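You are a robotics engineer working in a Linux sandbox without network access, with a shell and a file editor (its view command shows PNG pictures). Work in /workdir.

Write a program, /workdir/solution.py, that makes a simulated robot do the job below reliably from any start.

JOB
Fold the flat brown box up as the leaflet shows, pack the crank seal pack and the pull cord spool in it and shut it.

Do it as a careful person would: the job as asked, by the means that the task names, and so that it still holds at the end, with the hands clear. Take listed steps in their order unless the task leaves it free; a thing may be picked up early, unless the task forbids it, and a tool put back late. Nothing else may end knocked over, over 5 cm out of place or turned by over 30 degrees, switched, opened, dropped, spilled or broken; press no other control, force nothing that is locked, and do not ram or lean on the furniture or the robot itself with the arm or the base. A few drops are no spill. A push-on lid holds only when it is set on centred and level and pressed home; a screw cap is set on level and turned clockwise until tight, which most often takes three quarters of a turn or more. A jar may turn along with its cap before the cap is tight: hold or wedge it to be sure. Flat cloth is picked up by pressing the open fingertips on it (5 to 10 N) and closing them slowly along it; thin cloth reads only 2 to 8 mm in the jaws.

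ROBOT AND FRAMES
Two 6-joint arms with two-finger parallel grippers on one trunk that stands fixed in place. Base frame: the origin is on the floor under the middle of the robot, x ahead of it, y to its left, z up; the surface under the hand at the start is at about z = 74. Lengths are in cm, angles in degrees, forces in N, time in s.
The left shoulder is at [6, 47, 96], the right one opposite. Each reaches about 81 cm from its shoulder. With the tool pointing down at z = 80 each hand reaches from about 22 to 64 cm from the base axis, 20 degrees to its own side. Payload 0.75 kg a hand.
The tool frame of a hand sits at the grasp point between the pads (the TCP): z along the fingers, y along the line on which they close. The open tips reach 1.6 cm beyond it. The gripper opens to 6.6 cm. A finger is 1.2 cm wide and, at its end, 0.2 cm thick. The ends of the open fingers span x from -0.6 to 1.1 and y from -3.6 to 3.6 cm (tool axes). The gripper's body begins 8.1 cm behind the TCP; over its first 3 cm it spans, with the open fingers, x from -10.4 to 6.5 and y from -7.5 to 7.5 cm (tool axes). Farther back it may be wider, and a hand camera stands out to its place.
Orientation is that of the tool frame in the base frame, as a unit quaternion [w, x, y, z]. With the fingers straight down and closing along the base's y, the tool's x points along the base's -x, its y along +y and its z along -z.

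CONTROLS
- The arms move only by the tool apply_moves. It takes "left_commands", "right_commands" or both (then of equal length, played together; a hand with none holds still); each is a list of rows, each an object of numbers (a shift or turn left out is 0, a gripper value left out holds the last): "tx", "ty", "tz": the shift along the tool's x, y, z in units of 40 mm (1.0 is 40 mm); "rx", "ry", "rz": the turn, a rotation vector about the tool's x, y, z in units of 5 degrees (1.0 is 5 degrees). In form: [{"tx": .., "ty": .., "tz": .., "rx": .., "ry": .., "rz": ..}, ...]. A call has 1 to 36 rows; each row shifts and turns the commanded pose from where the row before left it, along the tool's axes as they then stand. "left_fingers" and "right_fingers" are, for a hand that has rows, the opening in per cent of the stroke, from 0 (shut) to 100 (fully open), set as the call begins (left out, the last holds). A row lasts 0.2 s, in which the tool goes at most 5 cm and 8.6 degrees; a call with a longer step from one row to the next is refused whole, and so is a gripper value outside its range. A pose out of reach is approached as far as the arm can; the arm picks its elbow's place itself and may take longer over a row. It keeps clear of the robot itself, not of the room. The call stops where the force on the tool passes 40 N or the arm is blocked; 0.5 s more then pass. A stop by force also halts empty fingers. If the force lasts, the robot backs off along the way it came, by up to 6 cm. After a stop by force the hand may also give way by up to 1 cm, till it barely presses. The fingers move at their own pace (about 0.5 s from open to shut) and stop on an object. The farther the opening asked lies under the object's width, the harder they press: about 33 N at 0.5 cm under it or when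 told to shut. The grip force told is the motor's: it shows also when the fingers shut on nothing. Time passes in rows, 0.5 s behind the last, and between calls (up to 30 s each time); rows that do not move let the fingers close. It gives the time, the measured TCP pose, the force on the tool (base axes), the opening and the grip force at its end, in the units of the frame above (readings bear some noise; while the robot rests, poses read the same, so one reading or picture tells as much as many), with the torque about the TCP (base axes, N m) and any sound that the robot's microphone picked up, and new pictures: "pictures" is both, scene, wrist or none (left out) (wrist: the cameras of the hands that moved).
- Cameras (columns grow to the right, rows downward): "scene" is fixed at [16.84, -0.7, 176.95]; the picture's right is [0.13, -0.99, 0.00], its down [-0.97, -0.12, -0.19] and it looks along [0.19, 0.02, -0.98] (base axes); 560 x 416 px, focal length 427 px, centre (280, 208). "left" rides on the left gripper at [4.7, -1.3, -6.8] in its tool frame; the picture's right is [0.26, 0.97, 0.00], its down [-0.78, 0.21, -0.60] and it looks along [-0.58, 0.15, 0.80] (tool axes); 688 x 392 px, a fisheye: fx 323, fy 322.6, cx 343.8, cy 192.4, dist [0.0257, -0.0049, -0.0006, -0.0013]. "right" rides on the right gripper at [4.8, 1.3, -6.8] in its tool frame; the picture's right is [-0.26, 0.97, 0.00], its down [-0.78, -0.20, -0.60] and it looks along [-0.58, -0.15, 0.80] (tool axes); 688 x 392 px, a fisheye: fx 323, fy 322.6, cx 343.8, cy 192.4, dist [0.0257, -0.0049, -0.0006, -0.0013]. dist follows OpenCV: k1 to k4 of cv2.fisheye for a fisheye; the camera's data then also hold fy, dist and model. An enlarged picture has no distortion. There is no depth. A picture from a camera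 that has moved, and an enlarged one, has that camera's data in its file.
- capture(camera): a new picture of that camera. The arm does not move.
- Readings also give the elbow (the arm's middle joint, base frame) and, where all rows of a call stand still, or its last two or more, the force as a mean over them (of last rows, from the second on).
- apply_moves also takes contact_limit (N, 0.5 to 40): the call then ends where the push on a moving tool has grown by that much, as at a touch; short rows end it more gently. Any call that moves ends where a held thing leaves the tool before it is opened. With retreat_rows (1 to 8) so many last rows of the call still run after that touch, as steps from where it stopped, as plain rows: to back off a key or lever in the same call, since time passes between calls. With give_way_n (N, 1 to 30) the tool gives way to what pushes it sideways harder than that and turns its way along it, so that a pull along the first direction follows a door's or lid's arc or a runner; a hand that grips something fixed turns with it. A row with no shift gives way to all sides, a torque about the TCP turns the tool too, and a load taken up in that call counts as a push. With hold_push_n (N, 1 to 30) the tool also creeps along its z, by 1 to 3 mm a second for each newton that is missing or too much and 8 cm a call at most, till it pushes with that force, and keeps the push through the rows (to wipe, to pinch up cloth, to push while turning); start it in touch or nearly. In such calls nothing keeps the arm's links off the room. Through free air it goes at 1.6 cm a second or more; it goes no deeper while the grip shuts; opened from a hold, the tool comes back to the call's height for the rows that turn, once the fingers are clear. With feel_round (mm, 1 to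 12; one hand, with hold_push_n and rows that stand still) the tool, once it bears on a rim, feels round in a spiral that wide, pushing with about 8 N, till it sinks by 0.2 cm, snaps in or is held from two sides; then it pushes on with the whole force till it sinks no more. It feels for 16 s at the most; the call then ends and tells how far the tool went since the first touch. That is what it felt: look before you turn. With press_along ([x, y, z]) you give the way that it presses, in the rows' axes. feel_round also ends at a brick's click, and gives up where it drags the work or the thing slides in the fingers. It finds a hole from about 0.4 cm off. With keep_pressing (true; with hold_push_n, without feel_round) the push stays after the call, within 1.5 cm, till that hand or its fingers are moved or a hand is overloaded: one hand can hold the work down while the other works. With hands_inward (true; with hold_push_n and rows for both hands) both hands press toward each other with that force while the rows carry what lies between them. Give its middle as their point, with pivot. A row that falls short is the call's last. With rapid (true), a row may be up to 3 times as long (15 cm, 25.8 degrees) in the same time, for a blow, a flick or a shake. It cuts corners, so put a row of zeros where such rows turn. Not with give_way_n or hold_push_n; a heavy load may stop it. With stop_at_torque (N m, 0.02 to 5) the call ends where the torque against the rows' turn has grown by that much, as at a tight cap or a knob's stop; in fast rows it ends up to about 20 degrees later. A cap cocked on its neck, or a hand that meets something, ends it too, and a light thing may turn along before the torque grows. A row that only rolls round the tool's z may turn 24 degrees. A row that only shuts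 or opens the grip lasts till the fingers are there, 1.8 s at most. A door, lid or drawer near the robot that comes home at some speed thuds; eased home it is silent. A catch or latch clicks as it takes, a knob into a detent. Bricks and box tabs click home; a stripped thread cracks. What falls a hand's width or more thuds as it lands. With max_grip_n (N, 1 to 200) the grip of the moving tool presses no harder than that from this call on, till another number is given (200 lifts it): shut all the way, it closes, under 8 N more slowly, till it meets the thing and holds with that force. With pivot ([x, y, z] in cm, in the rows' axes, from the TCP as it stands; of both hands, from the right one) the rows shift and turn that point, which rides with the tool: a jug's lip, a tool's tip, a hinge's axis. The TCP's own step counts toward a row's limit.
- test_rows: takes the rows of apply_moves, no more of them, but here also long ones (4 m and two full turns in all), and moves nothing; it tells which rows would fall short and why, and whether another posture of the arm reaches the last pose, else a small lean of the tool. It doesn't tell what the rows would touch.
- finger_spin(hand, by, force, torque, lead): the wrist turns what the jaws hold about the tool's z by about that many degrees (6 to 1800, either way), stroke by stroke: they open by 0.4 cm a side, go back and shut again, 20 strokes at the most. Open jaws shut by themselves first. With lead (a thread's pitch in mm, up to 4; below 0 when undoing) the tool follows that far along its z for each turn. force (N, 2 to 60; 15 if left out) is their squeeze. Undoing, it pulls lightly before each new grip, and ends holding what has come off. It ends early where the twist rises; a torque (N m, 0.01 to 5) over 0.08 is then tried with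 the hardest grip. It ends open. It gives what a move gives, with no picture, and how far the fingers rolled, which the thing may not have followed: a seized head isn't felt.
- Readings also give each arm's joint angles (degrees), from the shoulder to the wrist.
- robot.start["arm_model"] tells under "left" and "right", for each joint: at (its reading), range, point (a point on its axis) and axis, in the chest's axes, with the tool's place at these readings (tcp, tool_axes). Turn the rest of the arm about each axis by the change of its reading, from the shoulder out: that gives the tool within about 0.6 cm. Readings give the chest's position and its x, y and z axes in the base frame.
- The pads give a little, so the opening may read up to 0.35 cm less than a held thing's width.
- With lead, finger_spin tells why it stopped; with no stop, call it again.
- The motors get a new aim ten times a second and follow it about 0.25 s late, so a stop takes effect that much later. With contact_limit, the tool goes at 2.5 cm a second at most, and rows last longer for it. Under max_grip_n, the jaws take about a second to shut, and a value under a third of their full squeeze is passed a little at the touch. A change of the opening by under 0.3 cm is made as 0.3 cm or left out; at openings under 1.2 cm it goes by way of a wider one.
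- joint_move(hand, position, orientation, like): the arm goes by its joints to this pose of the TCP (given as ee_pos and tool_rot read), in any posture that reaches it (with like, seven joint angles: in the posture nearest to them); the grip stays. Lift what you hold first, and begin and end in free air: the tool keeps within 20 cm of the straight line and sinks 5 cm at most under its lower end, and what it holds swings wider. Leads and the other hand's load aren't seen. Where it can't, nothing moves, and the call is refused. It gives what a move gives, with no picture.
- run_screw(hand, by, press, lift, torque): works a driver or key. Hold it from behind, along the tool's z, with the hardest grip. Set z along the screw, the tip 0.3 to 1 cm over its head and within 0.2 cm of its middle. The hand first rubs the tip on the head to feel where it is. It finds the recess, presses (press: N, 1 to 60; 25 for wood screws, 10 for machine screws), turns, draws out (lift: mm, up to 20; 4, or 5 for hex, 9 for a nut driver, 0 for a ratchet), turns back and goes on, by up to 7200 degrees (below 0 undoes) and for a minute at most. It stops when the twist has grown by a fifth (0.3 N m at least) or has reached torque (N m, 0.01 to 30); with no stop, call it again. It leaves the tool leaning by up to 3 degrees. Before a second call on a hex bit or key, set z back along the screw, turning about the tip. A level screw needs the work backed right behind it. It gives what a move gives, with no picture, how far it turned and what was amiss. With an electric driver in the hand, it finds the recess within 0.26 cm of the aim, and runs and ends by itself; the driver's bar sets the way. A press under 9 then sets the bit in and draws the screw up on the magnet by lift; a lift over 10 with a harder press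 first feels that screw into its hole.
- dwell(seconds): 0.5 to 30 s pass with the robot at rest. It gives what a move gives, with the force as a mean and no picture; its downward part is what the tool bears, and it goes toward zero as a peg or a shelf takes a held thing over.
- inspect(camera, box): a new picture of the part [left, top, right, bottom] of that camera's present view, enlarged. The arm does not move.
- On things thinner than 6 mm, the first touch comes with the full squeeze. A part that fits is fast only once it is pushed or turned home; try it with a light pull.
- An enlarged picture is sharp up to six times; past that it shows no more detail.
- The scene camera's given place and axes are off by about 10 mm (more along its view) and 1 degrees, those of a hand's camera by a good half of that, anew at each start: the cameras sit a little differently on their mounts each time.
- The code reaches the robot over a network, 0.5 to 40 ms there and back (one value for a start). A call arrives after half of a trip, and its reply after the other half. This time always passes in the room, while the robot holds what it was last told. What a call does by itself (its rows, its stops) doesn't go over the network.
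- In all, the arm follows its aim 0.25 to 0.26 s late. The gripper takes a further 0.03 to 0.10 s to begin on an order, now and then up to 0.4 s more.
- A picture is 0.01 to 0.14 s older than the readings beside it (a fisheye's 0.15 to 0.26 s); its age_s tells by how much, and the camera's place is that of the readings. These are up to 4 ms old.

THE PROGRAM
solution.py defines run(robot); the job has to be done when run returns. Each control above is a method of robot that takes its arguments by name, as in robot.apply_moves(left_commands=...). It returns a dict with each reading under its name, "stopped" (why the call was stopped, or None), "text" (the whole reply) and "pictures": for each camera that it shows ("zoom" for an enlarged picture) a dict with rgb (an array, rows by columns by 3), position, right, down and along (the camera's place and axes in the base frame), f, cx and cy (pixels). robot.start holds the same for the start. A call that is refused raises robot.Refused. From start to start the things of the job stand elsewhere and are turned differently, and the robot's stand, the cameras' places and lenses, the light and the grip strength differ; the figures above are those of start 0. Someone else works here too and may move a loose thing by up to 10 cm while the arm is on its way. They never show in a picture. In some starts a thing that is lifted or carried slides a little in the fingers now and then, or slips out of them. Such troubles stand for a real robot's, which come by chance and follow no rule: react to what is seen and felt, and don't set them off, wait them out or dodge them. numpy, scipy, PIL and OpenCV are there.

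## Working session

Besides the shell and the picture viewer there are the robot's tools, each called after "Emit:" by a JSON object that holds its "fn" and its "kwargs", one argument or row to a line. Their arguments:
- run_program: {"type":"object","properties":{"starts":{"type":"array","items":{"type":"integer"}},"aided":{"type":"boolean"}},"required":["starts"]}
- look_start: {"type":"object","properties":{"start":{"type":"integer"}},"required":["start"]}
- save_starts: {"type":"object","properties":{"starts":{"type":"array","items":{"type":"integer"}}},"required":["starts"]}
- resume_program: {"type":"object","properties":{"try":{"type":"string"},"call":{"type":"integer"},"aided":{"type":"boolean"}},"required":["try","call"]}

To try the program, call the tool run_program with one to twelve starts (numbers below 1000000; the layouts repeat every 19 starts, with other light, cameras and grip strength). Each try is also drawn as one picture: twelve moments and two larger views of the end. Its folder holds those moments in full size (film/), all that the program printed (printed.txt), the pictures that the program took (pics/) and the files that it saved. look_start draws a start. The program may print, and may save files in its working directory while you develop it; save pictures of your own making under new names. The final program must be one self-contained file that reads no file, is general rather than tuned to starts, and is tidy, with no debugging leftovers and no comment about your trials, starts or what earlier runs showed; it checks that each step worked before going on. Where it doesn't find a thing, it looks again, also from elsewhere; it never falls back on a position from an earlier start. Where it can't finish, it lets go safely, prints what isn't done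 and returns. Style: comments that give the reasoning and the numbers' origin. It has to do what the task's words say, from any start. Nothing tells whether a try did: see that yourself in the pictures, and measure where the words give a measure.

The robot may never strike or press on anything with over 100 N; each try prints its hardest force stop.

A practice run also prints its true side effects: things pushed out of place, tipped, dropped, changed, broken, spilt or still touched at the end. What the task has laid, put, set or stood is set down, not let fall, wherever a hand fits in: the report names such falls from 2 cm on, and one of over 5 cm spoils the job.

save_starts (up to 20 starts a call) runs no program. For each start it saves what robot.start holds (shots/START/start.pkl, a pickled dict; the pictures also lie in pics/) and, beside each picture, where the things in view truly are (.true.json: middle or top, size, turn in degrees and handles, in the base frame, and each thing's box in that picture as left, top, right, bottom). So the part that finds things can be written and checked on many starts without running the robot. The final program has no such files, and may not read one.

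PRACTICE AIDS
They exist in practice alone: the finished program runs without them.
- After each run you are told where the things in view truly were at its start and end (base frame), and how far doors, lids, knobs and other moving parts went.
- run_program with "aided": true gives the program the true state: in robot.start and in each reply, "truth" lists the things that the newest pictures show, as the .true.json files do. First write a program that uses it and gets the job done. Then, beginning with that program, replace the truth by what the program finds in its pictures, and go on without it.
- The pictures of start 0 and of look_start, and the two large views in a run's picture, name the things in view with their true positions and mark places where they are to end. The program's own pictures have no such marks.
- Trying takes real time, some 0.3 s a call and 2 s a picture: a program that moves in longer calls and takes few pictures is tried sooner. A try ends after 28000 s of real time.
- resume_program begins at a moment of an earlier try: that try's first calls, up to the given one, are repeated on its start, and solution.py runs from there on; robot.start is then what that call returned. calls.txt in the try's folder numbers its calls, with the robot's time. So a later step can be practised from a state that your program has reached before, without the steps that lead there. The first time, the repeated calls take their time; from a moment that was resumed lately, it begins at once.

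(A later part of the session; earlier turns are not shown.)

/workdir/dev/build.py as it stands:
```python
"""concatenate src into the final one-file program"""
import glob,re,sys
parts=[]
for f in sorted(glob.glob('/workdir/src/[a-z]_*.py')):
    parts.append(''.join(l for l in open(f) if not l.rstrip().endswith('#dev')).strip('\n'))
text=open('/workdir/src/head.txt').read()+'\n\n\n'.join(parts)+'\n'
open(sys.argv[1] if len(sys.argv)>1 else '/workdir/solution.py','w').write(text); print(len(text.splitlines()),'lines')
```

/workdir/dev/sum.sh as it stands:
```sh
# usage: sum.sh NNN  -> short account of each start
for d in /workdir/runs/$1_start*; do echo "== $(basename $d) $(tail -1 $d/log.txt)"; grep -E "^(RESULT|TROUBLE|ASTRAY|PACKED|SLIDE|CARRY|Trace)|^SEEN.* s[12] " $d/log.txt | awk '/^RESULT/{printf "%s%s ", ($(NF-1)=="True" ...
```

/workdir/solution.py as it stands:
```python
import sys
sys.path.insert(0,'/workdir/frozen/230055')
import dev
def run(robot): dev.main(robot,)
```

Emit:
{"fn": "run_program", "kwargs": {
  "starts": [105,110,101,102,103,108,111],
  "aided": true
}}

```text
start 105: the program ran to its end; ended at 887 s after 537 calls; force stops 0; side effects: none; picture: runs/069_start105/film.png
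truly, at the start (base frame, cm): flat brown box middle [47.7, 7.9, 74.1], turned -23.0 degrees; crank seal pack middle [43.1, -22.4, 74.9], turned 102.0 degrees; flat brown box inside top [47.7, 8.1, 74.3], turned -23.0 degrees; pull cord spool middle [54.1, -19.8, 75.0], turned 163.0 degrees; flat brown box inner wall middle [40.9, -7.7, 74.1], turned to -0.0 degrees (shut 90.0, open 0.0); flat brown box wall top middle [42.2, -4.7, 74.1], turned to -0.0 degrees (shut 90.0, open 0.0); flat brown box front wall middle [43.5, -1.8, 74.1], turned to -0.0 degrees (shut 90.0, open 0.0); flat brown box left front ear middle [33.0, 3.1, 74.1], turned to -0.0 degrees (shut 90.0, open 0.0); flat brown box left side middle [37.1, 12.5, 74.1], turned to -0.0 degrees (shut 90.0, open 0.0); flat brown box right front ear middle [54.2, -6.1, 74.1], turned to -0.0 degrees (shut 90.0, open 0.0); flat brown box left back ear middle [41.1, 21.9, 74.1], turned to 0.0 degrees (shut 90.0, open 0.0); flat brown box back wall middle [51.9, 17.7, 74.1], turned to -0.0 degrees (shut 90.0, open 0.0); flat brown box right side middle [58.3, 3.4, 74.1], turned to -0.0 degrees (shut 90.0, open 0.0); flat brown box left lid wing middle [46.4, 31.3, 74.1], turned to 0.0 degrees (shut 90.0, open 0.0)
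truly, at the end (base frame, cm): flat brown box inside top [40.6, -4.1, 74.3], turned -3.0 degrees; flat brown box wall top middle [40.1, -11.6, 80.0], turned to 80.7 degrees (shut 90.0, open 0.0); flat brown box front wall middle [40.1, -12.0, 77.1], turned to 89.6 degrees (shut 90.0, open 0.0); flat brown box inner wall middle [40.1, -11.3, 77.2], turned to 98.5 degrees (shut 90.0, open 0.0); flat brown box left back ear middle [35.3, 3.4, 77.1], turned to 89.5 degrees (shut 90.0, open 0.0); flat brown box left lid wing middle [32.5, -3.3, 77.4], turned to 92.7 degrees (shut 90.0, open 0.0); flat brown box lid middle [40.6, -3.6, 79.6], turned to 94.7 degrees (shut 90.0, open 0.0); flat brown box left side middle [31.9, -3.8, 77.1], turned to 90.0 degrees (shut 90.0, open 0.0)
truly, parts that move: flat brown box inner wall turns from 90 (shut) to 0 (open) degrees: -0 at the start, -0.2 to 111 on the way, 98.5 at the end; flat brown box wall top turns from 90 (shut) to 0 (open) degrees: -0 at the start, -0.5 to 98 on the way, 80.7 at the end; flat brown box front wall turns from 90 (shut) to 0 (open) degrees: -0 at the start, -0.4 to 90.5 on the way, 89.6 at the end; flat brown box left front ear turns from 90 (shut) to 0 (open) degrees: -0 at the start, -59.1 to 152.4 on the way, 89.6 at the end; flat brown box left side turns from 90 (shut) to 0 (open) degrees: -0 at the start, -0 to 155.1 on the way, 90 at the end; flat brown box right front ear turns from 90 (shut) to 0 (open) degrees: -0 at the start, -71.7 to 154.9 on the way, 89.6 at the end; flat brown box left back ear turns from 90 (shut) to 0 (open) degrees: 0 at the start, -59 to 155.3 on the way, 89.5 at the end; flat brown box back wall turns from 90 (shut) to 0 (open) degrees: -0 at the start, -0.8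 to 90.4 on the way, 88 at the end
The box is folded, packed and shut.

start 110: the program ran to its end; ended at 877 s after 527 calls; force stops 0; side effects: none; picture: runs/069_start110/film.png
truly, at the start (base frame, cm): flat brown box middle [42.8, 15.9, 74.1], turned 21.0 degrees; crank seal pack middle [39.6, -17.5, 74.9], turned -28.0 degrees; flat brown box inside top [42.8, 16.0, 74.3], turned 21.0 degrees; pull cord spool middle [53.0, -13.1, 75.0], turned 128.0 degrees; flat brown box left side middle [32.0, 11.7, 74.1], turned to -0.0 degrees (shut 90.0, open 0.0); flat brown box left front ear middle [35.7, 2.1, 74.1], turned to -0.0 degrees (shut 90.0, open 0.0); flat brown box left back ear middle [28.4, 21.3, 74.1], turned to 0.0 degrees (shut 90.0, open 0.0); flat brown box front wall middle [46.6, 6.0, 74.1], turned to -0.0 degrees (shut 90.0, open 0.0); flat brown box back wall middle [39.1, 25.7, 74.1], turned to -0.0 degrees (shut 90.0, open 0.0); flat brown box wall top middle [47.8, 2.9, 74.1], turned to -0.0 degrees (shut 90.0, open 0.0); flat brown box inner wall middle [48.9, 0.0, 74.1], turned to -0.0 degrees (shut 90.0, open 0.0); flat brown box left lid wing middle [25.6, 31.7, 74.1], turned to 0.0 degrees (shut 90.0, open 0.0); flat brown box right side middle [53.6, 20.0, 74.1], turned to -0.0 degrees (shut 90.0, open 0.0); flat brown box lid middle [35.5, 35.1, 74.1], turned to 0.0 degrees (shut 90.0, open 0.0); flat brown box right front ear middle [57.3, 10.4, 74.1], turned to -0.0 degrees (shut 90.0, open 0.0); flat brown box right back ear middle [50.0, 29.6, 74.1], turned to 0.0 degrees (shut 90.0, open 0.0)
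truly, at the end (base frame, cm): flat brown box middle [38.0, 1.9, 74.1], turned -2.0 degrees; flat brown box inside top [38.0, 2.0, 74.3], turned -2.0 degrees; flat brown box left back ear middle [32.6, 9.4, 77.1], turned to 89.8 degrees (shut 90.0, open 0.0); flat brown box back wall middle [38.3, 9.6, 77.1], turned to 88.0 degrees (shut 90.0, open 0.0); flat brown box wall top middle [37.7, -5.5, 80.0], turned to 80.4 degrees (shut 90.0, open 0.0); flat brown box front wall middle [37.7, -5.8, 77.1], turned to 89.6 degrees (shut 90.0, open 0.0); flat brown box inner wall middle [37.8, -5.1, 77.2], turned to 98.8 degrees (shut 90.0, open 0.0); flat brown box lid middle [38.1, 2.6, 79.7], turned to 94.0 degrees (shut 90.0, open 0.0); flat brown box lid flap middle [37.8, -4.6, 77.0], turned to 85.9 degrees (shut 90.0, open 0.0)
truly, parts that move: flat brown box left side turns from 90 (shut) to 0 (open) degrees: -0 at the start, -0 to 148.9 on the way, 89.6 at the end; flat brown box left front ear turns from 90 (shut) to 0 (open) degrees: -0 at the start, -36 to 155.9 on the way, 89.6 at the end; flat brown box left back ear turns from 90 (shut) to 0 (open) degrees: 0 at the start, -36 to 154.8 on the way, 89.8 at the end; flat brown box front wall turns from 90 (shut) to 0 (open) degrees: -0 at the start, -0 to 90.5 on the way, 89.6 at the end; flat brown box back wall turns from 90 (shut) to 0 (open) degrees: -0 at the start, -0.9 to 90.4 on the way, 88 at the end; flat brown box wall top turns from 90 (shut) to 0 (open) degrees: -0 at the start, -0.5 to 97.3 on the way, 80.4 at the end; flat brown box inner wall turns from 90 (shut) to 0 (open) degrees: -0 at the start, -0 to 108.4 on the way, 98.8 at the end; flat brown box left lid wing turns from 90 (shut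) to 0 (open) degrees: 0 at the start, -0.1 to 161.5 on the way, 92.9 at the end
The box is folded, packed and shut.

start 101: the program ran to its end; ended at 935 s after 561 calls; force stops 0; side effects: none; picture: runs/069_start101/film.png
truly, at the start (base frame, cm): flat brown box middle [28.7, 2.8, 74.1], turned -16.0 degrees; crank seal pack middle [52.1, -11.7, 74.9], turned 59.0 degrees; flat brown box inside top [28.7, 2.9, 74.3], turned -16.0 degrees; pull cord spool middle [45.9, -24.3, 75.0], turned 31.0 degrees; flat brown box right side middle [39.8, -0.5, 74.1], turned to -0.0 degrees (shut 90.0, open 0.0); flat brown box right back ear middle [42.6, 9.4, 74.1], turned to 0.0 degrees (shut 90.0, open 0.0); flat brown box back wall middle [31.6, 12.9, 74.1], turned to -0.0 degrees (shut 90.0, open 0.0); flat brown box right front ear middle [36.9, -10.3, 74.1], turned to -0.0 degrees (shut 90.0, open 0.0); flat brown box inner wall middle [23.9, -13.6, 74.1], turned to -0.0 degrees (shut 90.0, open 0.0); flat brown box front wall middle [25.7, -7.4, 74.1], turned to -0.0 degrees (shut 90.0, open 0.0); flat brown box wall top middle [24.8, -10.5, 74.1], turned to -0.0 degrees (shut 90.0, open 0.0); flat brown box left side middle [17.6, 6.0, 74.1], turned to -0.0 degrees (shut 90.0, open 0.0); flat brown box lid middle [34.5, 22.6, 74.1], turned to 0.0 degrees (shut 90.0, open 0.0); flat brown box right lid wing middle [44.5, 20.0, 74.1], turned to 0.0 degrees (shut 90.0, open 0.0); flat brown box left back ear middle [20.5, 15.8, 74.1], turned to 0.0 degrees (shut 90.0, open 0.0); flat brown box left front ear middle [14.7, -3.9, 74.1], turned to -0.0 degrees (shut 90.0, open 0.0)
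truly, at the end (base frame, cm): flat brown box wall top middle [39.8, -15.5, 80.0], turned to 80.4 degrees (shut 90.0, open 0.0); flat brown box front wall middle [39.8, -15.9, 77.1], turned to 89.6 degrees (shut 90.0, open 0.0); flat brown box inner wall middle [39.8, -15.2, 77.2], turned to 98.8 degrees (shut 90.0, open 0.0); leaflet middle [59.5, 25.7, 87.3], turned -87.0 degrees; flat brown box lid middle [40.3, -7.5, 79.6], turned to 94.5 degrees (shut 90.0, open 0.0); flat brown box left side middle [31.6, -7.7, 77.1], turned to 90.4 degrees (shut 90.0, open 0.0); flat brown box left lid wing middle [32.1, -7.3, 77.4], turned to 91.4 degrees (shut 90.0, open 0.0)
truly, parts that move: flat brown box right side turns from 90 (shut) to 0 (open) degrees: -0 at the start, -0 to 156.7 on the way, 90 at the end; flat brown box right back ear turns from 90 (shut) to 0 (open) degrees: 0 at the start, -63.8 to 152.1 on the way, 89.5 at the end; flat brown box back wall turns from 90 (shut) to 0 (open) degrees: -0 at the start, -1.4 to 90.4 on the way, 88 at the end; flat brown box right front ear turns from 90 (shut) to 0 (open) degrees: -0 at the start, -63.8 to 153.5 on the way, 89.6 at the end; flat brown box inner wall turns from 90 (shut) to 0 (open) degrees: -0 at the start, -0 to 111 on the way, 98.8 at the end; flat brown box front wall turns from 90 (shut) to 0 (open) degrees: -0 at the start, -0.5 to 90.5 on the way, 89.6 at the end; flat brown box wall top turns from 90 (shut) to 0 (open) degrees: -0 at the start, -0.6 to 97.3 on the way, 80.4 at the end; flat brown box left side turns from 90 (shut) to 0 (open) degrees: -0 at the start, -0 to 152.7 on the way, 90.4 at the end
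The box is folded, packed and shut.

start 102: the program ran to its end; ended at 896 s after 532 calls; force stops 0; side effects: none; picture: runs/069_start102/film.png
truly, at the start (base frame, cm): flat brown box middle [39.4, 12.2, 74.1], turned 11.0 degrees; crank seal pack middle [49.7, -25.6, 74.9], turned -62.0 degrees; flat brown box inside top [39.3, 12.4, 74.3], turned 11.0 degrees; pull cord spool middle [38.9, -16.1, 75.0], turned 154.0 degrees; flat brown box back wall middle [37.4, 22.6, 74.1], turned to -0.0 degrees (shut 90.0, open 0.0); flat brown box right side middle [50.7, 14.4, 74.1], turned to -0.0 degrees (shut 90.0, open 0.0); flat brown box left side middle [28.0, 10.0, 74.1], turned to 0.0 degrees (shut 90.0, open 0.0); flat brown box front wall middle [41.4, 1.8, 74.1], turned to -0.0 degrees (shut 90.0, open 0.0); flat brown box right back ear middle [48.8, 24.5, 74.1], turned to 0.0 degrees (shut 90.0, open 0.0); flat brown box left back ear middle [26.1, 20.1, 74.1], turned to 0.0 degrees (shut 90.0, open 0.0); flat brown box wall top middle [42.0, -1.3, 74.1], turned to -0.0 degrees (shut 90.0, open 0.0); flat brown box right front ear middle [52.6, 4.3, 74.1], turned to -0.0 degrees (shut 90.0, open 0.0); flat brown box left front ear middle [30.0, 0.0, 74.1], turned to -0.0 degrees (shut 90.0, open 0.0); flat brown box lid middle [35.5, 32.5, 74.1], turned to 0.0 degrees (shut 90.0, open 0.0); flat brown box inner wall middle [42.6, -4.5, 74.1], turned to -0.0 degrees (shut 90.0, open 0.0); flat brown box right lid wing middle [45.6, 34.8, 74.1], turned to 0.0 degrees (shut 90.0, open 0.0)
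truly, at the end (base frame, cm): flat brown box inside top [36.1, 0.2, 74.3], turned -11.0 degrees; flat brown box wall top middle [34.7, -7.2, 80.0], turned to 80.3 degrees (shut 90.0, open 0.0); flat brown box left back ear middle [31.9, 8.3, 77.0], turned to 89.5 degrees (shut 90.0, open 0.0); flat brown box front wall middle [34.7, -7.5, 77.1], turned to 89.6 degrees (shut 90.0, open 0.0); flat brown box inner wall middle [34.8, -6.8, 77.2], turned to 98.9 degrees (shut 90.0, open 0.0); flat brown box back wall middle [37.5, 7.6, 77.1], turned to 88.0 degrees (shut 90.0, open 0.0); flat brown box lid flap middle [34.9, -6.4, 76.9], turned to 85.4 degrees (shut 90.0, open 0.0)
truly, parts that move: flat brown box back wall turns from 90 (shut) to 0 (open) degrees: -0 at the start, -1.3 to 90.4 on the way, 88 at the end; flat brown box right side turns from 90 (shut) to 0 (open) degrees: -0 at the start, -0 to 158.3 on the way, 90.1 at the end; flat brown box left side turns from 90 (shut) to 0 (open) degrees: 0 at the start, 0 to 156 on the way, 90.1 at the end; flat brown box front wall turns from 90 (shut) to 0 (open) degrees: -0 at the start, -0 to 90.5 on the way, 89.6 at the end; flat brown box right back ear turns from 90 (shut) to 0 (open) degrees: 0 at the start, -69 to 154.2 on the way, 89.4 at the end; flat brown box left back ear turns from 90 (shut) to 0 (open) degrees: 0 at the start, -61.6 to 155 on the way, 89.5 at the end; flat brown box wall top turns from 90 (shut) to 0 (open) degrees: -0 at the start, -0.4 to 97.4 on the way, 80.3 at the end; flat brown box right front ear turns from 90 (shut) to 0 (open) degrees: -0 at the start, -69.1 to 156 on the way, 89.6 at the end
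The box is folded, packed and shut.

start 103: the program ran to its end; ended at 933 s after 559 calls; force stops 0; side effects: none; picture: runs/069_start103/film.png
truly, at the start (base frame, cm): flat brown box middle [28.1, 8.7, 74.1], turned -37.0 degrees; crank seal pack middle [34.2, -18.2, 74.9], turned -53.0 degrees; flat brown box inside top [28.2, 8.8, 74.3], turned -37.0 degrees; pull cord spool middle [47.6, -17.6, 75.0], turned 134.0 degrees; flat brown box right front ear middle [31.2, -6.5, 74.1], turned to -0.0 degrees (shut 90.0, open 0.0); flat brown box right side middle [37.4, 1.8, 74.1], turned to -0.0 degrees (shut 90.0, open 0.0); flat brown box inner wall middle [17.9, -5.0, 74.1], turned to -0.0 degrees (shut 90.0, open 0.0); flat brown box wall top middle [19.8, -2.4, 74.1], turned to -0.0 degrees (shut 90.0, open 0.0); flat brown box front wall middle [21.8, 0.2, 74.1], turned to -0.0 degrees (shut 90.0, open 0.0); flat brown box left side middle [18.8, 15.5, 74.1], turned to -0.0 degrees (shut 90.0, open 0.0); flat brown box back wall middle [34.4, 17.1, 74.1], turned to -0.0 degrees (shut 90.0, open 0.0); flat brown box left back ear middle [24.9, 23.8, 74.1], turned to 0.0 degrees (shut 90.0, open 0.0); flat brown box right back ear middle [43.5, 10.0, 74.1], turned to 0.0 degrees (shut 90.0, open 0.0); flat brown box lid middle [40.4, 25.2, 74.1], turned to -0.0 degrees (shut 90.0, open 0.0); flat brown box left lid wing middle [32.2, 31.7, 74.1], turned to 0.0 degrees (shut 90.0, open 0.0); flat brown box right lid wing middle [48.9, 19.3, 74.1], turned to 0.0 degrees (shut 90.0, open 0.0)
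truly, at the end (base frame, cm): flat brown box inside top [34.0, 0.8, 74.3], turned -9.0 degrees; flat brown box left back ear middle [29.5, 8.8, 77.1], turned to 89.5 degrees (shut 90.0, open 0.0); flat brown box left lid wing middle [26.1, 2.4, 77.5], turned to 94.2 degrees (shut 90.0, open 0.0); flat brown box left side middle [25.4, 2.1, 77.1], turned to 89.9 degrees (shut 90.0, open 0.0); flat brown box wall top middle [32.8, -6.6, 80.0], turned to 80.8 degrees (shut 90.0, open 0.0); flat brown box back wall middle [35.2, 8.3, 77.1], turned to 88.0 degrees (shut 90.0, open 0.0); flat brown box lid middle [34.1, 1.4, 79.7], turned to 94.2 degrees (shut 90.0, open 0.0); flat brown box front wall middle [32.7, -6.9, 77.1], turned to 89.6 degrees (shut 90.0, open 0.0); flat brown box inner wall middle [32.8, -6.2, 77.2], turned to 98.4 degrees (shut 90.0, open 0.0)
truly, parts that move: flat brown box right front ear turns from 90 (shut) to 0 (open) degrees: -0 at the start, -69 to 152.1 on the way, 89.6 at the end; flat brown box right side turns from 90 (shut) to 0 (open) degrees: -0 at the start, -0 to 158.3 on the way, 90 at the end; flat brown box inner wall turns from 90 (shut) to 0 (open) degrees: -0 at the start, -0 to 110.3 on the way, 98.4 at the end; flat brown box wall top turns from 90 (shut) to 0 (open) degrees: -0 at the start, -0.5 to 97.1 on the way, 80.8 at the end; flat brown box front wall turns from 90 (shut) to 0 (open) degrees: -0 at the start, -0.4 to 90.5 on the way, 89.6 at the end; flat brown box left side turns from 90 (shut) to 0 (open) degrees: -0 at the start, -0 to 153.1 on the way, 89.9 at the end; flat brown box back wall turns from 90 (shut) to 0 (open) degrees: -0 at the start, -1.3 to 90.4 on the way, 88 at the end; flat brown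 box left back ear turns from 90 (shut) to 0 (open) degrees: 0 at the start, -52.1 to 155.5 on the way, 89.5 at the end
Trouble: the right hand's grip reads 0.0 cm
The box is folded, packed and shut.

start 108: the program ran to its end; ended at 943 s after 582 calls; force stops 1, the hardest at 44 N; side effects: none; picture: runs/069_start108/film.png
truly, at the start (base frame, cm): flat brown box middle [42.2, 2.8, 74.1], turned 15.0 degrees; crank seal pack middle [49.2, -23.1, 74.9], turned -154.0 degrees; flat brown box inside top [42.2, 3.0, 74.3], turned 15.0 degrees; pull cord spool middle [30.8, -18.2, 75.0], turned -35.0 degrees; flat brown box left front ear middle [33.8, -10.1, 74.1], turned to -0.0 degrees (shut 90.0, open 0.0); flat brown box inner wall middle [46.8, -13.6, 74.1], turned to -0.0 degrees (shut 90.0, open 0.0); flat brown box wall top middle [45.9, -10.5, 74.1], turned to -0.0 degrees (shut 90.0, open 0.0); flat brown box front wall middle [45.1, -7.4, 74.1], turned to -0.0 degrees (shut 90.0, open 0.0); flat brown box left back ear middle [28.4, 9.6, 74.1], turned to 0.0 degrees (shut 90.0, open 0.0); flat brown box left side middle [31.1, -0.3, 74.1], turned to -0.0 degrees (shut 90.0, open 0.0); flat brown box left lid wing middle [26.6, 20.3, 74.1], turned to 0.0 degrees (shut 90.0, open 0.0); flat brown box back wall middle [39.4, 13.0, 74.1], turned to -0.0 degrees (shut 90.0, open 0.0); flat brown box right front ear middle [56.1, -4.0, 74.1], turned to -0.0 degrees (shut 90.0, open 0.0); flat brown box lid middle [36.7, 22.7, 74.1], turned to 0.0 degrees (shut 90.0, open 0.0); flat brown box right back ear middle [50.6, 15.8, 74.1], turned to 0.0 degrees (shut 90.0, open 0.0); flat brown box right side middle [53.4, 5.9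, 74.1], turned to -0.0 degrees (shut 90.0, open 0.0)
truly, at the end (base frame, cm): flat brown box inside top [40.1, -1.7, 74.3], turned -2.0 degrees; flat brown box wall top middle [39.9, -9.2, 80.0], turned to 80.5 degrees (shut 90.0, open 0.0); flat brown box front wall middle [39.8, -9.5, 77.1], turned to 89.6 degrees (shut 90.0, open 0.0); flat brown box inner wall middle [39.9, -8.8, 77.2], turned to 98.7 degrees (shut 90.0, open 0.0); flat brown box lid flap middle [39.9, -8.3, 76.9], turned to 85.5 degrees (shut 90.0, open 0.0); flat brown box left back ear middle [34.6, 5.7, 77.1], turned to 89.5 degrees (shut 90.0, open 0.0); flat brown box back wall middle [40.4, 5.9, 77.1], turned to 88.0 degrees (shut 90.0, open 0.0)
truly, parts that move: flat brown box left front ear turns from 90 (shut) to 0 (open) degrees: -0 at the start, -48 to 154.3 on the way, 89.6 at the end; flat brown box inner wall turns from 90 (shut) to 0 (open) degrees: -0 at the start, -0 to 109.5 on the way, 98.7 at the end; flat brown box wall top turns from 90 (shut) to 0 (open) degrees: -0 at the start, -0.5 to 97.3 on the way, 80.5 at the end; flat brown box front wall turns from 90 (shut) to 0 (open) degrees: -0 at the start, -1.7 to 90.5 on the way, 89.6 at the end; flat brown box left back ear turns from 90 (shut) to 0 (open) degrees: 0 at the start, -47.9 to 155 on the way, 89.5 at the end; flat brown box left side turns from 90 (shut) to 0 (open) degrees: -0 at the start, -0 to 152 on the way, 89.7 at the end; flat brown box left lid wing turns from 90 (shut) to 0 (open) degrees: 0 at the start, -0.1 to 157 on the way, 90.3 at the end; flat brown box back wall turns from 90 (shut) to 0 (open) degrees: -0 at the start, -0.9 to 90.4 on the way, 88 at the end
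Trouble: the left hand was stopped (stopped in row 5 (right hand): the force on the tool passed its limit at 44 N (the readings are from after the stop); the commanded pose is now the measured one)
The box is folded, packed and shut.

start 111: the program ran to its end; ended at 914 s after 539 calls; force stops 0; side effects: none; picture: runs/069_start111/film.png
truly, at the start (base frame, cm): flat brown box middle [36.3, 8.7, 74.1], turned 24.0 degrees; crank seal pack middle [26.2, -19.9, 74.9], turned 95.0 degrees; flat brown box inside top [36.2, 8.8, 74.3], turned 24.0 degrees; pull cord spool middle [31.7, -31.3, 75.0], turned -26.0 degrees; flat brown box left side middle [25.8, 3.9, 74.1], turned to -0.0 degrees (shut 90.0, open 0.0); flat brown box left back ear middle [21.5, 13.2, 74.1], turned to 0.0 degrees (shut 90.0, open 0.0); flat brown box back wall middle [31.9, 18.3, 74.1], turned to -0.0 degrees (shut 90.0, open 0.0); flat brown box left front ear middle [30.1, -5.5, 74.1], turned to -0.0 degrees (shut 90.0, open 0.0); flat brown box left lid wing middle [18.1, 23.4, 74.1], turned to 0.0 degrees (shut 90.0, open 0.0); flat brown box inner wall middle [43.4, -6.8, 74.1], turned to -0.0 degrees (shut 90.0, open 0.0); flat brown box front wall middle [40.7, -1.0, 74.1], turned to -0.0 degrees (shut 90.0, open 0.0); flat brown box lid middle [27.8, 27.4, 74.1], turned to 0.0 degrees (shut 90.0, open 0.0); flat brown box wall top middle [42.0, -3.9, 74.1], turned to -0.0 degrees (shut 90.0, open 0.0); flat brown box right side middle [46.8, 13.5, 74.1], turned to -0.0 degrees (shut 90.0, open 0.0); flat brown box right back ear middle [42.6, 22.8, 74.1], turned to 0.0 degrees (shut 90.0, open 0.0); flat brown box right lid wing middle [37.1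, 32.1, 74.1], turned to 0.0 degrees (shut 90.0, open 0.0)
truly, at the end (base frame, cm): flat brown box middle [40.2, -4.1, 74.1], turned -11.0 degrees; flat brown box inside top [40.3, -4.0, 74.3], turned -11.0 degrees; flat brown box wall top middle [38.8, -11.3, 80.0], turned to 80.4 degrees (shut 90.0, open 0.0); flat brown box front wall middle [38.7, -11.7, 77.1], turned to 89.6 degrees (shut 90.0, open 0.0); flat brown box inner wall middle [38.9, -11.0, 77.2], turned to 98.8 degrees (shut 90.0, open 0.0); flat brown box lid flap middle [39.0, -10.5, 76.9], turned to 85.3 degrees (shut 90.0, open 0.0); flat brown box lid middle [40.4, -3.4, 79.6], turned to 94.5 degrees (shut 90.0, open 0.0); flat brown box left back ear middle [36.1, 4.2, 77.1], turned to 89.5 degrees (shut 90.0, open 0.0)
truly, parts that move: flat brown box left side turns from 90 (shut) to 0 (open) degrees: -0 at the start, -0 to 151.7 on the way, 89.7 at the end; flat brown box left back ear turns from 90 (shut) to 0 (open) degrees: 0 at the start, -47.1 to 154.3 on the way, 89.5 at the end; flat brown box back wall turns from 90 (shut) to 0 (open) degrees: -0 at the start, -0.5 to 90.4 on the way, 88 at the end; flat brown box left front ear turns from 90 (shut) to 0 (open) degrees: -0 at the start, -47.2 to 155.4 on the way, 89.6 at the end; flat brown box left lid wing turns from 90 (shut) to 0 (open) degrees: 0 at the start, 0 to 161.1 on the way, 93.2 at the end; flat brown box inner wall turns from 90 (shut) to 0 (open) degrees: -0 at the start, -0 to 111.3 on the way, 98.8 at the end; flat brown box front wall turns from 90 (shut) to 0 (open) degrees: -0 at the start, -0.4 to 90.5 on the way, 89.6 at the end; flat brown box lid turns from 90 (shut) to 0 (open) degrees: 0 at the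 start, -3.3 to 94.5 on the way, 94.5 at the end
The box is folded, packed and shut.
```

```bash
cd /workdir; sh dev/sum.sh 069 | cut -c1-520; for s in 103 108; do echo; echo "#### $s"; n=$(grep -n "^TROUBLE" runs/069_start$s/log.txt | head -1 | cut -d: -f1); head -$n runs/069_start$s/log.txt | grep "^STEP" | tail -1 | cut -c1-200; sed -n "$((n-14)),$((n+3))p" runs/069_start$s/log.txt | cut -c1-230; done
```

```text
== 069_start101 END cpu100
C 13.9 36.6 90.7 S 14.0 30.4 89.5 S 89.4 89.6 85.7 86.7 1.1 49.7 2 2.2 37.3 S 68.5 95.1 S 67.5 91.9 57.6 C [PACKED crank seal pack [-2.27  0.27  0.  ] 0.007764746814809467] C [PACKED pull cord spool [3.73 0.25 0.  ] 0.0] 177.3 
== 069_start102 END cpu101
[ASTRAY right] [ASTRAY right] C 11.0 33.2 91.7 11.2 34.2 91.7 S 89.8 89.6 87.2 87.0 1.9 45.6 2 2.2 32.5 S 67.3 95.7 68.2 93.2 56.7 C [PACKED crank seal pack [-2.25 -0.02  0.  ] 0.007217496522503508] C [PACKED pull cord spool [4.03 0.31 0.  ] 0.0] 177.5 
== 069_start103 END cpu104
S C S 14.0 29.8 88.6 S 13.9 33.0 91.5 89.6 89.7 S 86.9 86.9 2.2 45.3 2 2.0 36.2 67.2 95.9 68.1 95.4 57.6 C [TROUBLE the right hand's grip reads 0.0 cm] [PACKED crank seal pack [  5.36 -33.2    0.  ] 0.6403245758913441] C [PACKED crank seal pack [-1.95 -0.09  0.  ] 0.004269814266036512] C [PACKED pull cord spool [4.09 0.18 0.  ] 0.0] 177.6 
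== 069_start105 END cpu82
S 12.7 35.8 93.3 13.0 30.9 91.0 89.7 87.0 S 87.1 87.0 0.8 1.8 47.4 2 2.0 36.3 S 65.3 94.5 68.1 94.2 56.2 C [PACKED crank seal pack [-2.21  0.29  0.  ] 0.0007195170649457253] C [PACKED pull cord spool [3.84 0.26 0.  ] 0.0] 177.5 
== 069_start108 END cpu95
5.4 [TROUBLE the left hand was stopped (stopped in row 5 (right hand): the force on the tool passed its limit at 44] !5.2 9.9 30.1 89.1 S 11.6 34.5 90.6 87.1 S 89.8 86.7 87.0 2.1 44.6 S 2 2.2 36.2 67.1 92.1 68.0 91.6 57.5 C [PACKED crank seal pack [-2.18  0.41  0.  ] 0.0002741916147877244] C [PACKED pull cord spool [3.78 0.27 0.  ] 0.0] 177.3 
== 069_start110 END cpu99
C S 12.9 35.3 92.1 8.9 31.4 87.9 S 89.7 89.8 86.6 87.0 2.2 45.0 2 2.2 33.6 67.7 96.6 67.9 94.8 56.0 C [PACKED crank seal pack [-2.26  0.1   0.  ] 0.006268348392250394] C [PACKED pull cord spool [3.96 0.74 0.  ] 0.0] 177.2 
== 069_start111 END cpu82
11.4 34.7 91.1 11.5 31.3 89.1 S 89.6 89.9 S 86.9 87.1 2.3 44.6 2 1.2 37.7 67.5 96.8 S 67.8 94.8 57.6 C [PACKED crank seal pack [-2.28  0.47  0.  ] 0.00838071897797765] C [PACKED pull cord spool [4.03 0.24 0.  ] 0.0] 176.8 

#### 103
STEP crank seal pack call 472 t793 cpu96 {'fe+': 90, 'side+': 90, 'inner': 98, 'top': 81, 'front': 90, 'side-': 90, 'back': 32, 'be-': 89, 'be+': 88, 'wing-': 95, 'wing+': 96, 'flap': 57, 'fe-': 90}
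SEEN #472 S+L s0 fit288 mis2.0 [34.36  0.43 -9.8 ] d[ 0.56 -0.17  0.2 ] flap 57.6~0.8(57.3) cpu96
RESULT fold in the lid's flap True 57.6

STEP crank seal pack call 472 t793 cpu96 {'fe+': 90, 'side+': 90, 'inner': 98, 'top': 81, 'front': 90, 'side-': 90, 'back': 32, 'be-': 89, 'be+': 88, 'wing-': 95, 'wing+': 96, 'flap': 57, 'fe-': 90}
#473 t796 n7 R[-0.11 -1.39  8.93] e[-0.3   0.19  0.1 ] F[ 0 -1 -5] o6.6
SEEN #475 S s0 fit239 mis2.0 [34.33  0.43 -9.82] d[ 0.53 -0.17  0.18] cpu97
PLAN 0.07 [34.33  0.43 -9.82] () [0.02 0.21 0.04  inf  inf 0.1 ]
CARRY crank seal pack right 0 [ 34.  -33.3 480. ] [ 32.23   1.2  440.18]
#476 t800 n10 L[-26.84  16.7   32.47] e[ 0.02 -0.03  0.07] F[ 0  0 -4] o6.6
#477 t803 n12 R[  7.67 -35.98   8.  ] e[-0.09  0.21 -0.03] F[2 2 3] o6.6
SPOT #480  pack S+R (array([ 33.95, -33.2 , 300.  ]), 0.68) [ 33.5 -33.2 -60. ]
#481 t806 n7 R[  5.36 -33.2    2.8 ] e[-0.01  0.33 -0.07] F[1 1 3] o6.6
#482 t808 n6 R[  5.36 -33.2    0.45] e[-0.09  0.34 -0.06] F[2 0 2] o6.6
#483 t811 n6 R[  5.36 -33.2    0.45] e[-0.24  0.33 -0.18] F[-1 -1  1] o0.0
TROUBLE the right hand's grip reads 0.0 cm
#484 t812 n1 R[  5.12 -32.87   0.27] e[-0.26  0.27 -0.13] F[-3 -3  3] o0.0
#485 t814 n2 R[  5.12 -32.87   0.27] e[-0.23  0.3  -0.14] F[1 1 1] o3.0
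#486 t815 n4 R[  5.15 -32.89   4.27] e[-0.15  0.32 -0.06] F[-1  0 -4] o3.0

#### 108
STEP lift the near side call 41 t101 cpu31 {}
#58 t146 n19 L[-10.42   1.63   3.65] e[2.18 0.58 0.06] F[-1  1 -4] o6.6 R[ 3.42 -3.15  0.3 ] e[-0.9   0.77  0.29] F[-2 -1 16] o0.0 side-=4 box[43.4  3.  14. ]
#59 t147 n1 R[ 3.42 -3.15  0.3 ] e[-0.85  0.76  0.23] F[-4 -1 25] o0.0
#60 t149 n7 L[-12.09   1.63   2.77] e[-0.   -0.17  0.16] F[ 1 -6 -3] o6.6 R[ 3.42 -3.15  0.3 ] e[ 0.02 -0.3   0.33] F[-4 -2 10] o0.0
#61 t150 n1 R[ 3.42 -3.15  0.3 ] e[ 0.18 -0.29  0.23] F[ 6  2 22] o0.0
#62 t151 n4 L[-12.09   1.63   9.77] e[-0.21 -0.08  0.12] F[-1  0 -5] o6.6
SEEN #65 S+L s0 fit256 mis0.5 [43.28  2.46 13.6 ] d[-0.12 -0.54 -0.4 ] side- 5.4~0.9(4.4) cpu33
RESULT lift the near side True 5.4
PLAN 4.12 [43.28  2.46 13.6 ] () [ inf 0.43 0.45 0.68  inf  inf 0.53 0.76  inf  inf 0.61 0.84  inf  inf 0.69 0.92]
WAY 1 left 0.43334569030308906
#66 t154 n1 L[-11.99   1.63   9.77] e[-0.27 -0.16  0.38] F[-2  6  1] o6.6
SEEN #69 S+L s0 fit263 mis0.6 [43.27  2.44 13.59] d[-0.13 -0.56 -0.41] cpu34
#70 t157 n4 L[-11.67   1.63   1.97] e[-0.17 -0.19  0.13] F[ 1 -1  2] o6.6
#71 t158 n3 L[-11.67   1.63   0.77] e[-0.15  0.07 -0.05] F[-1  0 10] o6.6
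#72 t160 n5 L[-11.17   1.63   0.77] e[-0.3   0.05 -0.02] F[-1  4  6] o6.6 R[ 2.29 -2.97  0.3 ] e[-1.19  0.87  0.42] F[-4 -2  1] o0.0 stopped in row 5 (right hand): the force on the tool passed its limit at 44 N (the readings are f
TROUBLE the left hand was stopped (stopped in row 5 (right hand): the force on the tool passed its limit at 44 N (the readings are from after the stop); the commanded pose is now the measured one)
#73 t160 n1 L[-11.47   1.68   0.75] e[-0.    0.02 -0.01] F[-1  1  2] o6.6
#74 t161 n2 L[-11.47   1.68   0.75] e[-0.01 -0.    0.01] F[-1  0  0] o6.6
#75 t163 n4 L[-12.22   2.91   4.49] e[ 0.13 -0.07 -0.02] F[ 1 -6 -4] o6.6
```

```bash
cd /workdir && n=$(grep -n "^TROUBLE" runs/069_start103/log.txt | head -1 | cut -d: -f1); sed -n "$((n+3)),$((n+22))p" runs/069_start103/log.txt | cut -c1-200; grep -n "SPOT" runs/069_start103/log.txt | cut -c1-150; grep -n -B6 -A3 "^ASTRAY" runs/069_start102/log.txt | cut -c1-200 | head -40
```

```text
#486 t815 n4 R[  5.15 -32.89   4.27] e[-0.15  0.32 -0.06] F[-1  0 -4] o3.0
#487 t817 n6 R[  5.17 -32.91  11.27] e[-0.19  0.24 -0.13] F[-1 -1 -5] o3.0
#488 t818 n3 R[  5.17 -32.91  14.27] e[-0.27  0.2  -0.15] F[-1  0 -4] o3.0
PACKED crank seal pack [  5.36 -33.2    0.  ] 0.6403245758913441
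SEEN #490 S s0 fit300 mis2.0 [34.31  0.44 -9.81] d[ 0.51 -0.16  0.19] cpu97
SPOT #490  pack S (array([ 42.33, -31.33, 111.95]), 0.49) [ 42.  -30.8 -61. ]
PLAN 0.07 [34.31  0.44 -9.81] () [0.02 0.21 0.04  inf  inf 0.1 ]
CARRY crank seal pack right 0 [ 42.33 -31.33 471.95] [ 32.21   1.21 440.19]
#491 t822 n4 R[ 15.16 -32.92   8.  ] e[-0.52  0.29 -0.13] F[-5 -3  2] o6.6
SPOT #494  pack S+R (array([ 42.44, -30.71, 117.61]), 0.75) [ 42.  -30.8 -61. ]
#495 t825 n7 R[ 13.31 -29.31   2.8 ] e[-0.22  0.27  0.05] F[3 0 2] o6.6
#496 t827 n6 R[ 13.31 -29.31   0.45] e[-0.21  0.33 -0.13] F[1 0 2] o6.6
#497 t829 n6 R[ 13.31 -29.31   0.45] e[-0.22  0.31 -0.21] F[0 0 5] o4.8
#498 t835 n27 R[-2.2  0.4  8. ] e[ 0.11 -0.13 -0.07] F[ -4 -11   0] o4.8
SEEN #500 S s0 fit246 mis4.1 [34.3   0.43 -9.82] d[ 0.5  -0.17  0.18] cpu99
#501 t838 n5 R[-2.19  0.41  2.1 ] e[0.2  0.17 0.18] F[-1  3  2] o4.8
#502 t840 n5 R[-2.19  0.41  0.65] e[0.18 0.08 0.02] F[0 0 2] o4.8
#503 t841 n3 R[-2.19  0.41  0.65] e[ 0.18  0.07 -0.  ] F[ 1 -1  2] o6.6
#504 t844 n10 R[-2.19 -3.09  8.  ] e[0.18 0.1  0.2 ] F[ 4 11 -2] o6.6
SPOT #507  pack S+R (array([32.37,  0.68, 80.42]), 0.65) [ 31.7   0.9 -99. ]
27:SPOT #39  pack S (array([ 34.63, -18.28, 120.63]), 0.52) [ 34.2 -18.2 -53. ]
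28:SPOT #39 spool S (array([ 47.98, -17.62, 105.62]), 1.15) [ 47.6 -17.6 134. ]
35:SPOT #43  pack S+R (array([ 34.74, -18.35, 126.68]), 0.76) [ 34.2 -18.2 -53. ]
45:SPOT #56  pack S+R (array([ 34. , -33.3, 300. ]), 0.7) [ 33.5 -33.2 -60. ]
454:SPOT #480  pack S+R (array([ 33.95, -33.2 , 300.  ]), 0.68) [ 33.5 -33.2 -60. ]
466:SPOT #490  pack S (array([ 42.33, -31.33, 111.95]), 0.49) [ 42.  -30.8 -61. ]
470:SPOT #494  pack S+R (array([ 42.44, -30.71, 117.61]), 0.75) [ 42.  -30.8 -61. ]
480:SPOT #507  pack S+R (array([32.37,  0.68, 80.42]), 0.65) [ 31.7   0.9 -99. ]
488:SPOT #513 spool S+R (array([ 48.12, -17.8 , 117.86]), 1.12) [ 47.6 -17.6 134. ]
498:SPOT #526 spool S+R (array([38.36, -0.09, 90.97]), 1.06) [ 37.8   0.1 125. ]
11-#15 t44 n58 L[-11.45 -10.79  12.73] e[ 0.09 -0.02 -0.12] F[0 6 3] o6.6
12-SEEN #17 L s0 fit159 mis0.6 [39.26 12.84 11.4 ] d[-0.14  0.64  0.4 ] cpu8
13-#18 t54 n36 L[-8.87 -4.86 12.77] e[ 0.13 -0.17 -0.03] F[ 0 -4  2] o6.6
14-SEEN #20 L s0 fit148 mis0.6 [39.25 12.81 11.38] d[-0.15  0.61  0.38] cpu9
15-#21 t58 n12 L[-4.68 25.68 32.25] e[-0.03 -0.08 -0.07] F[ 4 -3  4] o6.6
16-#22 t63 n13 R[-1.11 -8.16 12.24] e[ 0.39 -0.97 -0.97] F[-11  -6   1] o6.6
17:ASTRAY right
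18-#23 t64 n2 R[-1.11 -8.16 12.24] e[ 0.19  0.13 -0.17] F[-12  -6   1] o6.6
19-SEEN #25 R s0 fit139 mis1.0 [39.   12.56 10.95] d[-0.4   0.36 -0.05] cpu11
20-#26 t70 n21 R[ -2.71 -22.74  11.86] e[0.66 0.06 0.31] F[ 5  2 -4] o6.6
21-SEEN #28 R s0 fit147 mis0.1 [39.12 12.66 11.16] d[-0.28  0.46  0.16] cpu11
22-#29 t79 n55 R[-11.47  -3.39   8.03] e[-0.21 -0.4  -0.82] F[-7 -8  0] o6.6
23-#30 t83 n55 R[-7.31  4.29 14.95] e[-0.21 -0.43 -1.26] F[ -5 -13  -1] o6.6
24:ASTRAY right
25-#31 t84 n2 R[-7.31  4.29 14.95] e[-0.06 -0.14 -0.93] F[ -4 -10  -2] o6.6
26-SEEN #33 R s0 fit113 mis0.1 [39.1  12.61 11.14] d[-0.3   0.41  0.14] cpu12
27-#34 t90 n19 R[ -9.17 -16.57  12.68] e[0.33 0.41 0.58] F[ 4  7 -1] o6.6
```

```bash
cd /workdir && python3 dev/build.py && python3 dev/lint.py solution.py; wc -l solution.py; cp solution.py /tmp/final_070.py; rm -rf /tmp/src_070; cp -r src /tmp/src_070; grep -n "import\|open(" solution.py | head -20
```

```text
2663 lines
unused arg stand _ 1900
unused arg stand _ 1919
2663 solution.py
8:import contextlib
9:import copy
10:import functools
11:import itertools
12:import re
14:import cv2
15:import numpy as np
16:from scipy.ndimage import map_coordinates
17:from scipy.spatial.distance import cdist
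18:from scipy.spatial.transform import Rotation
```

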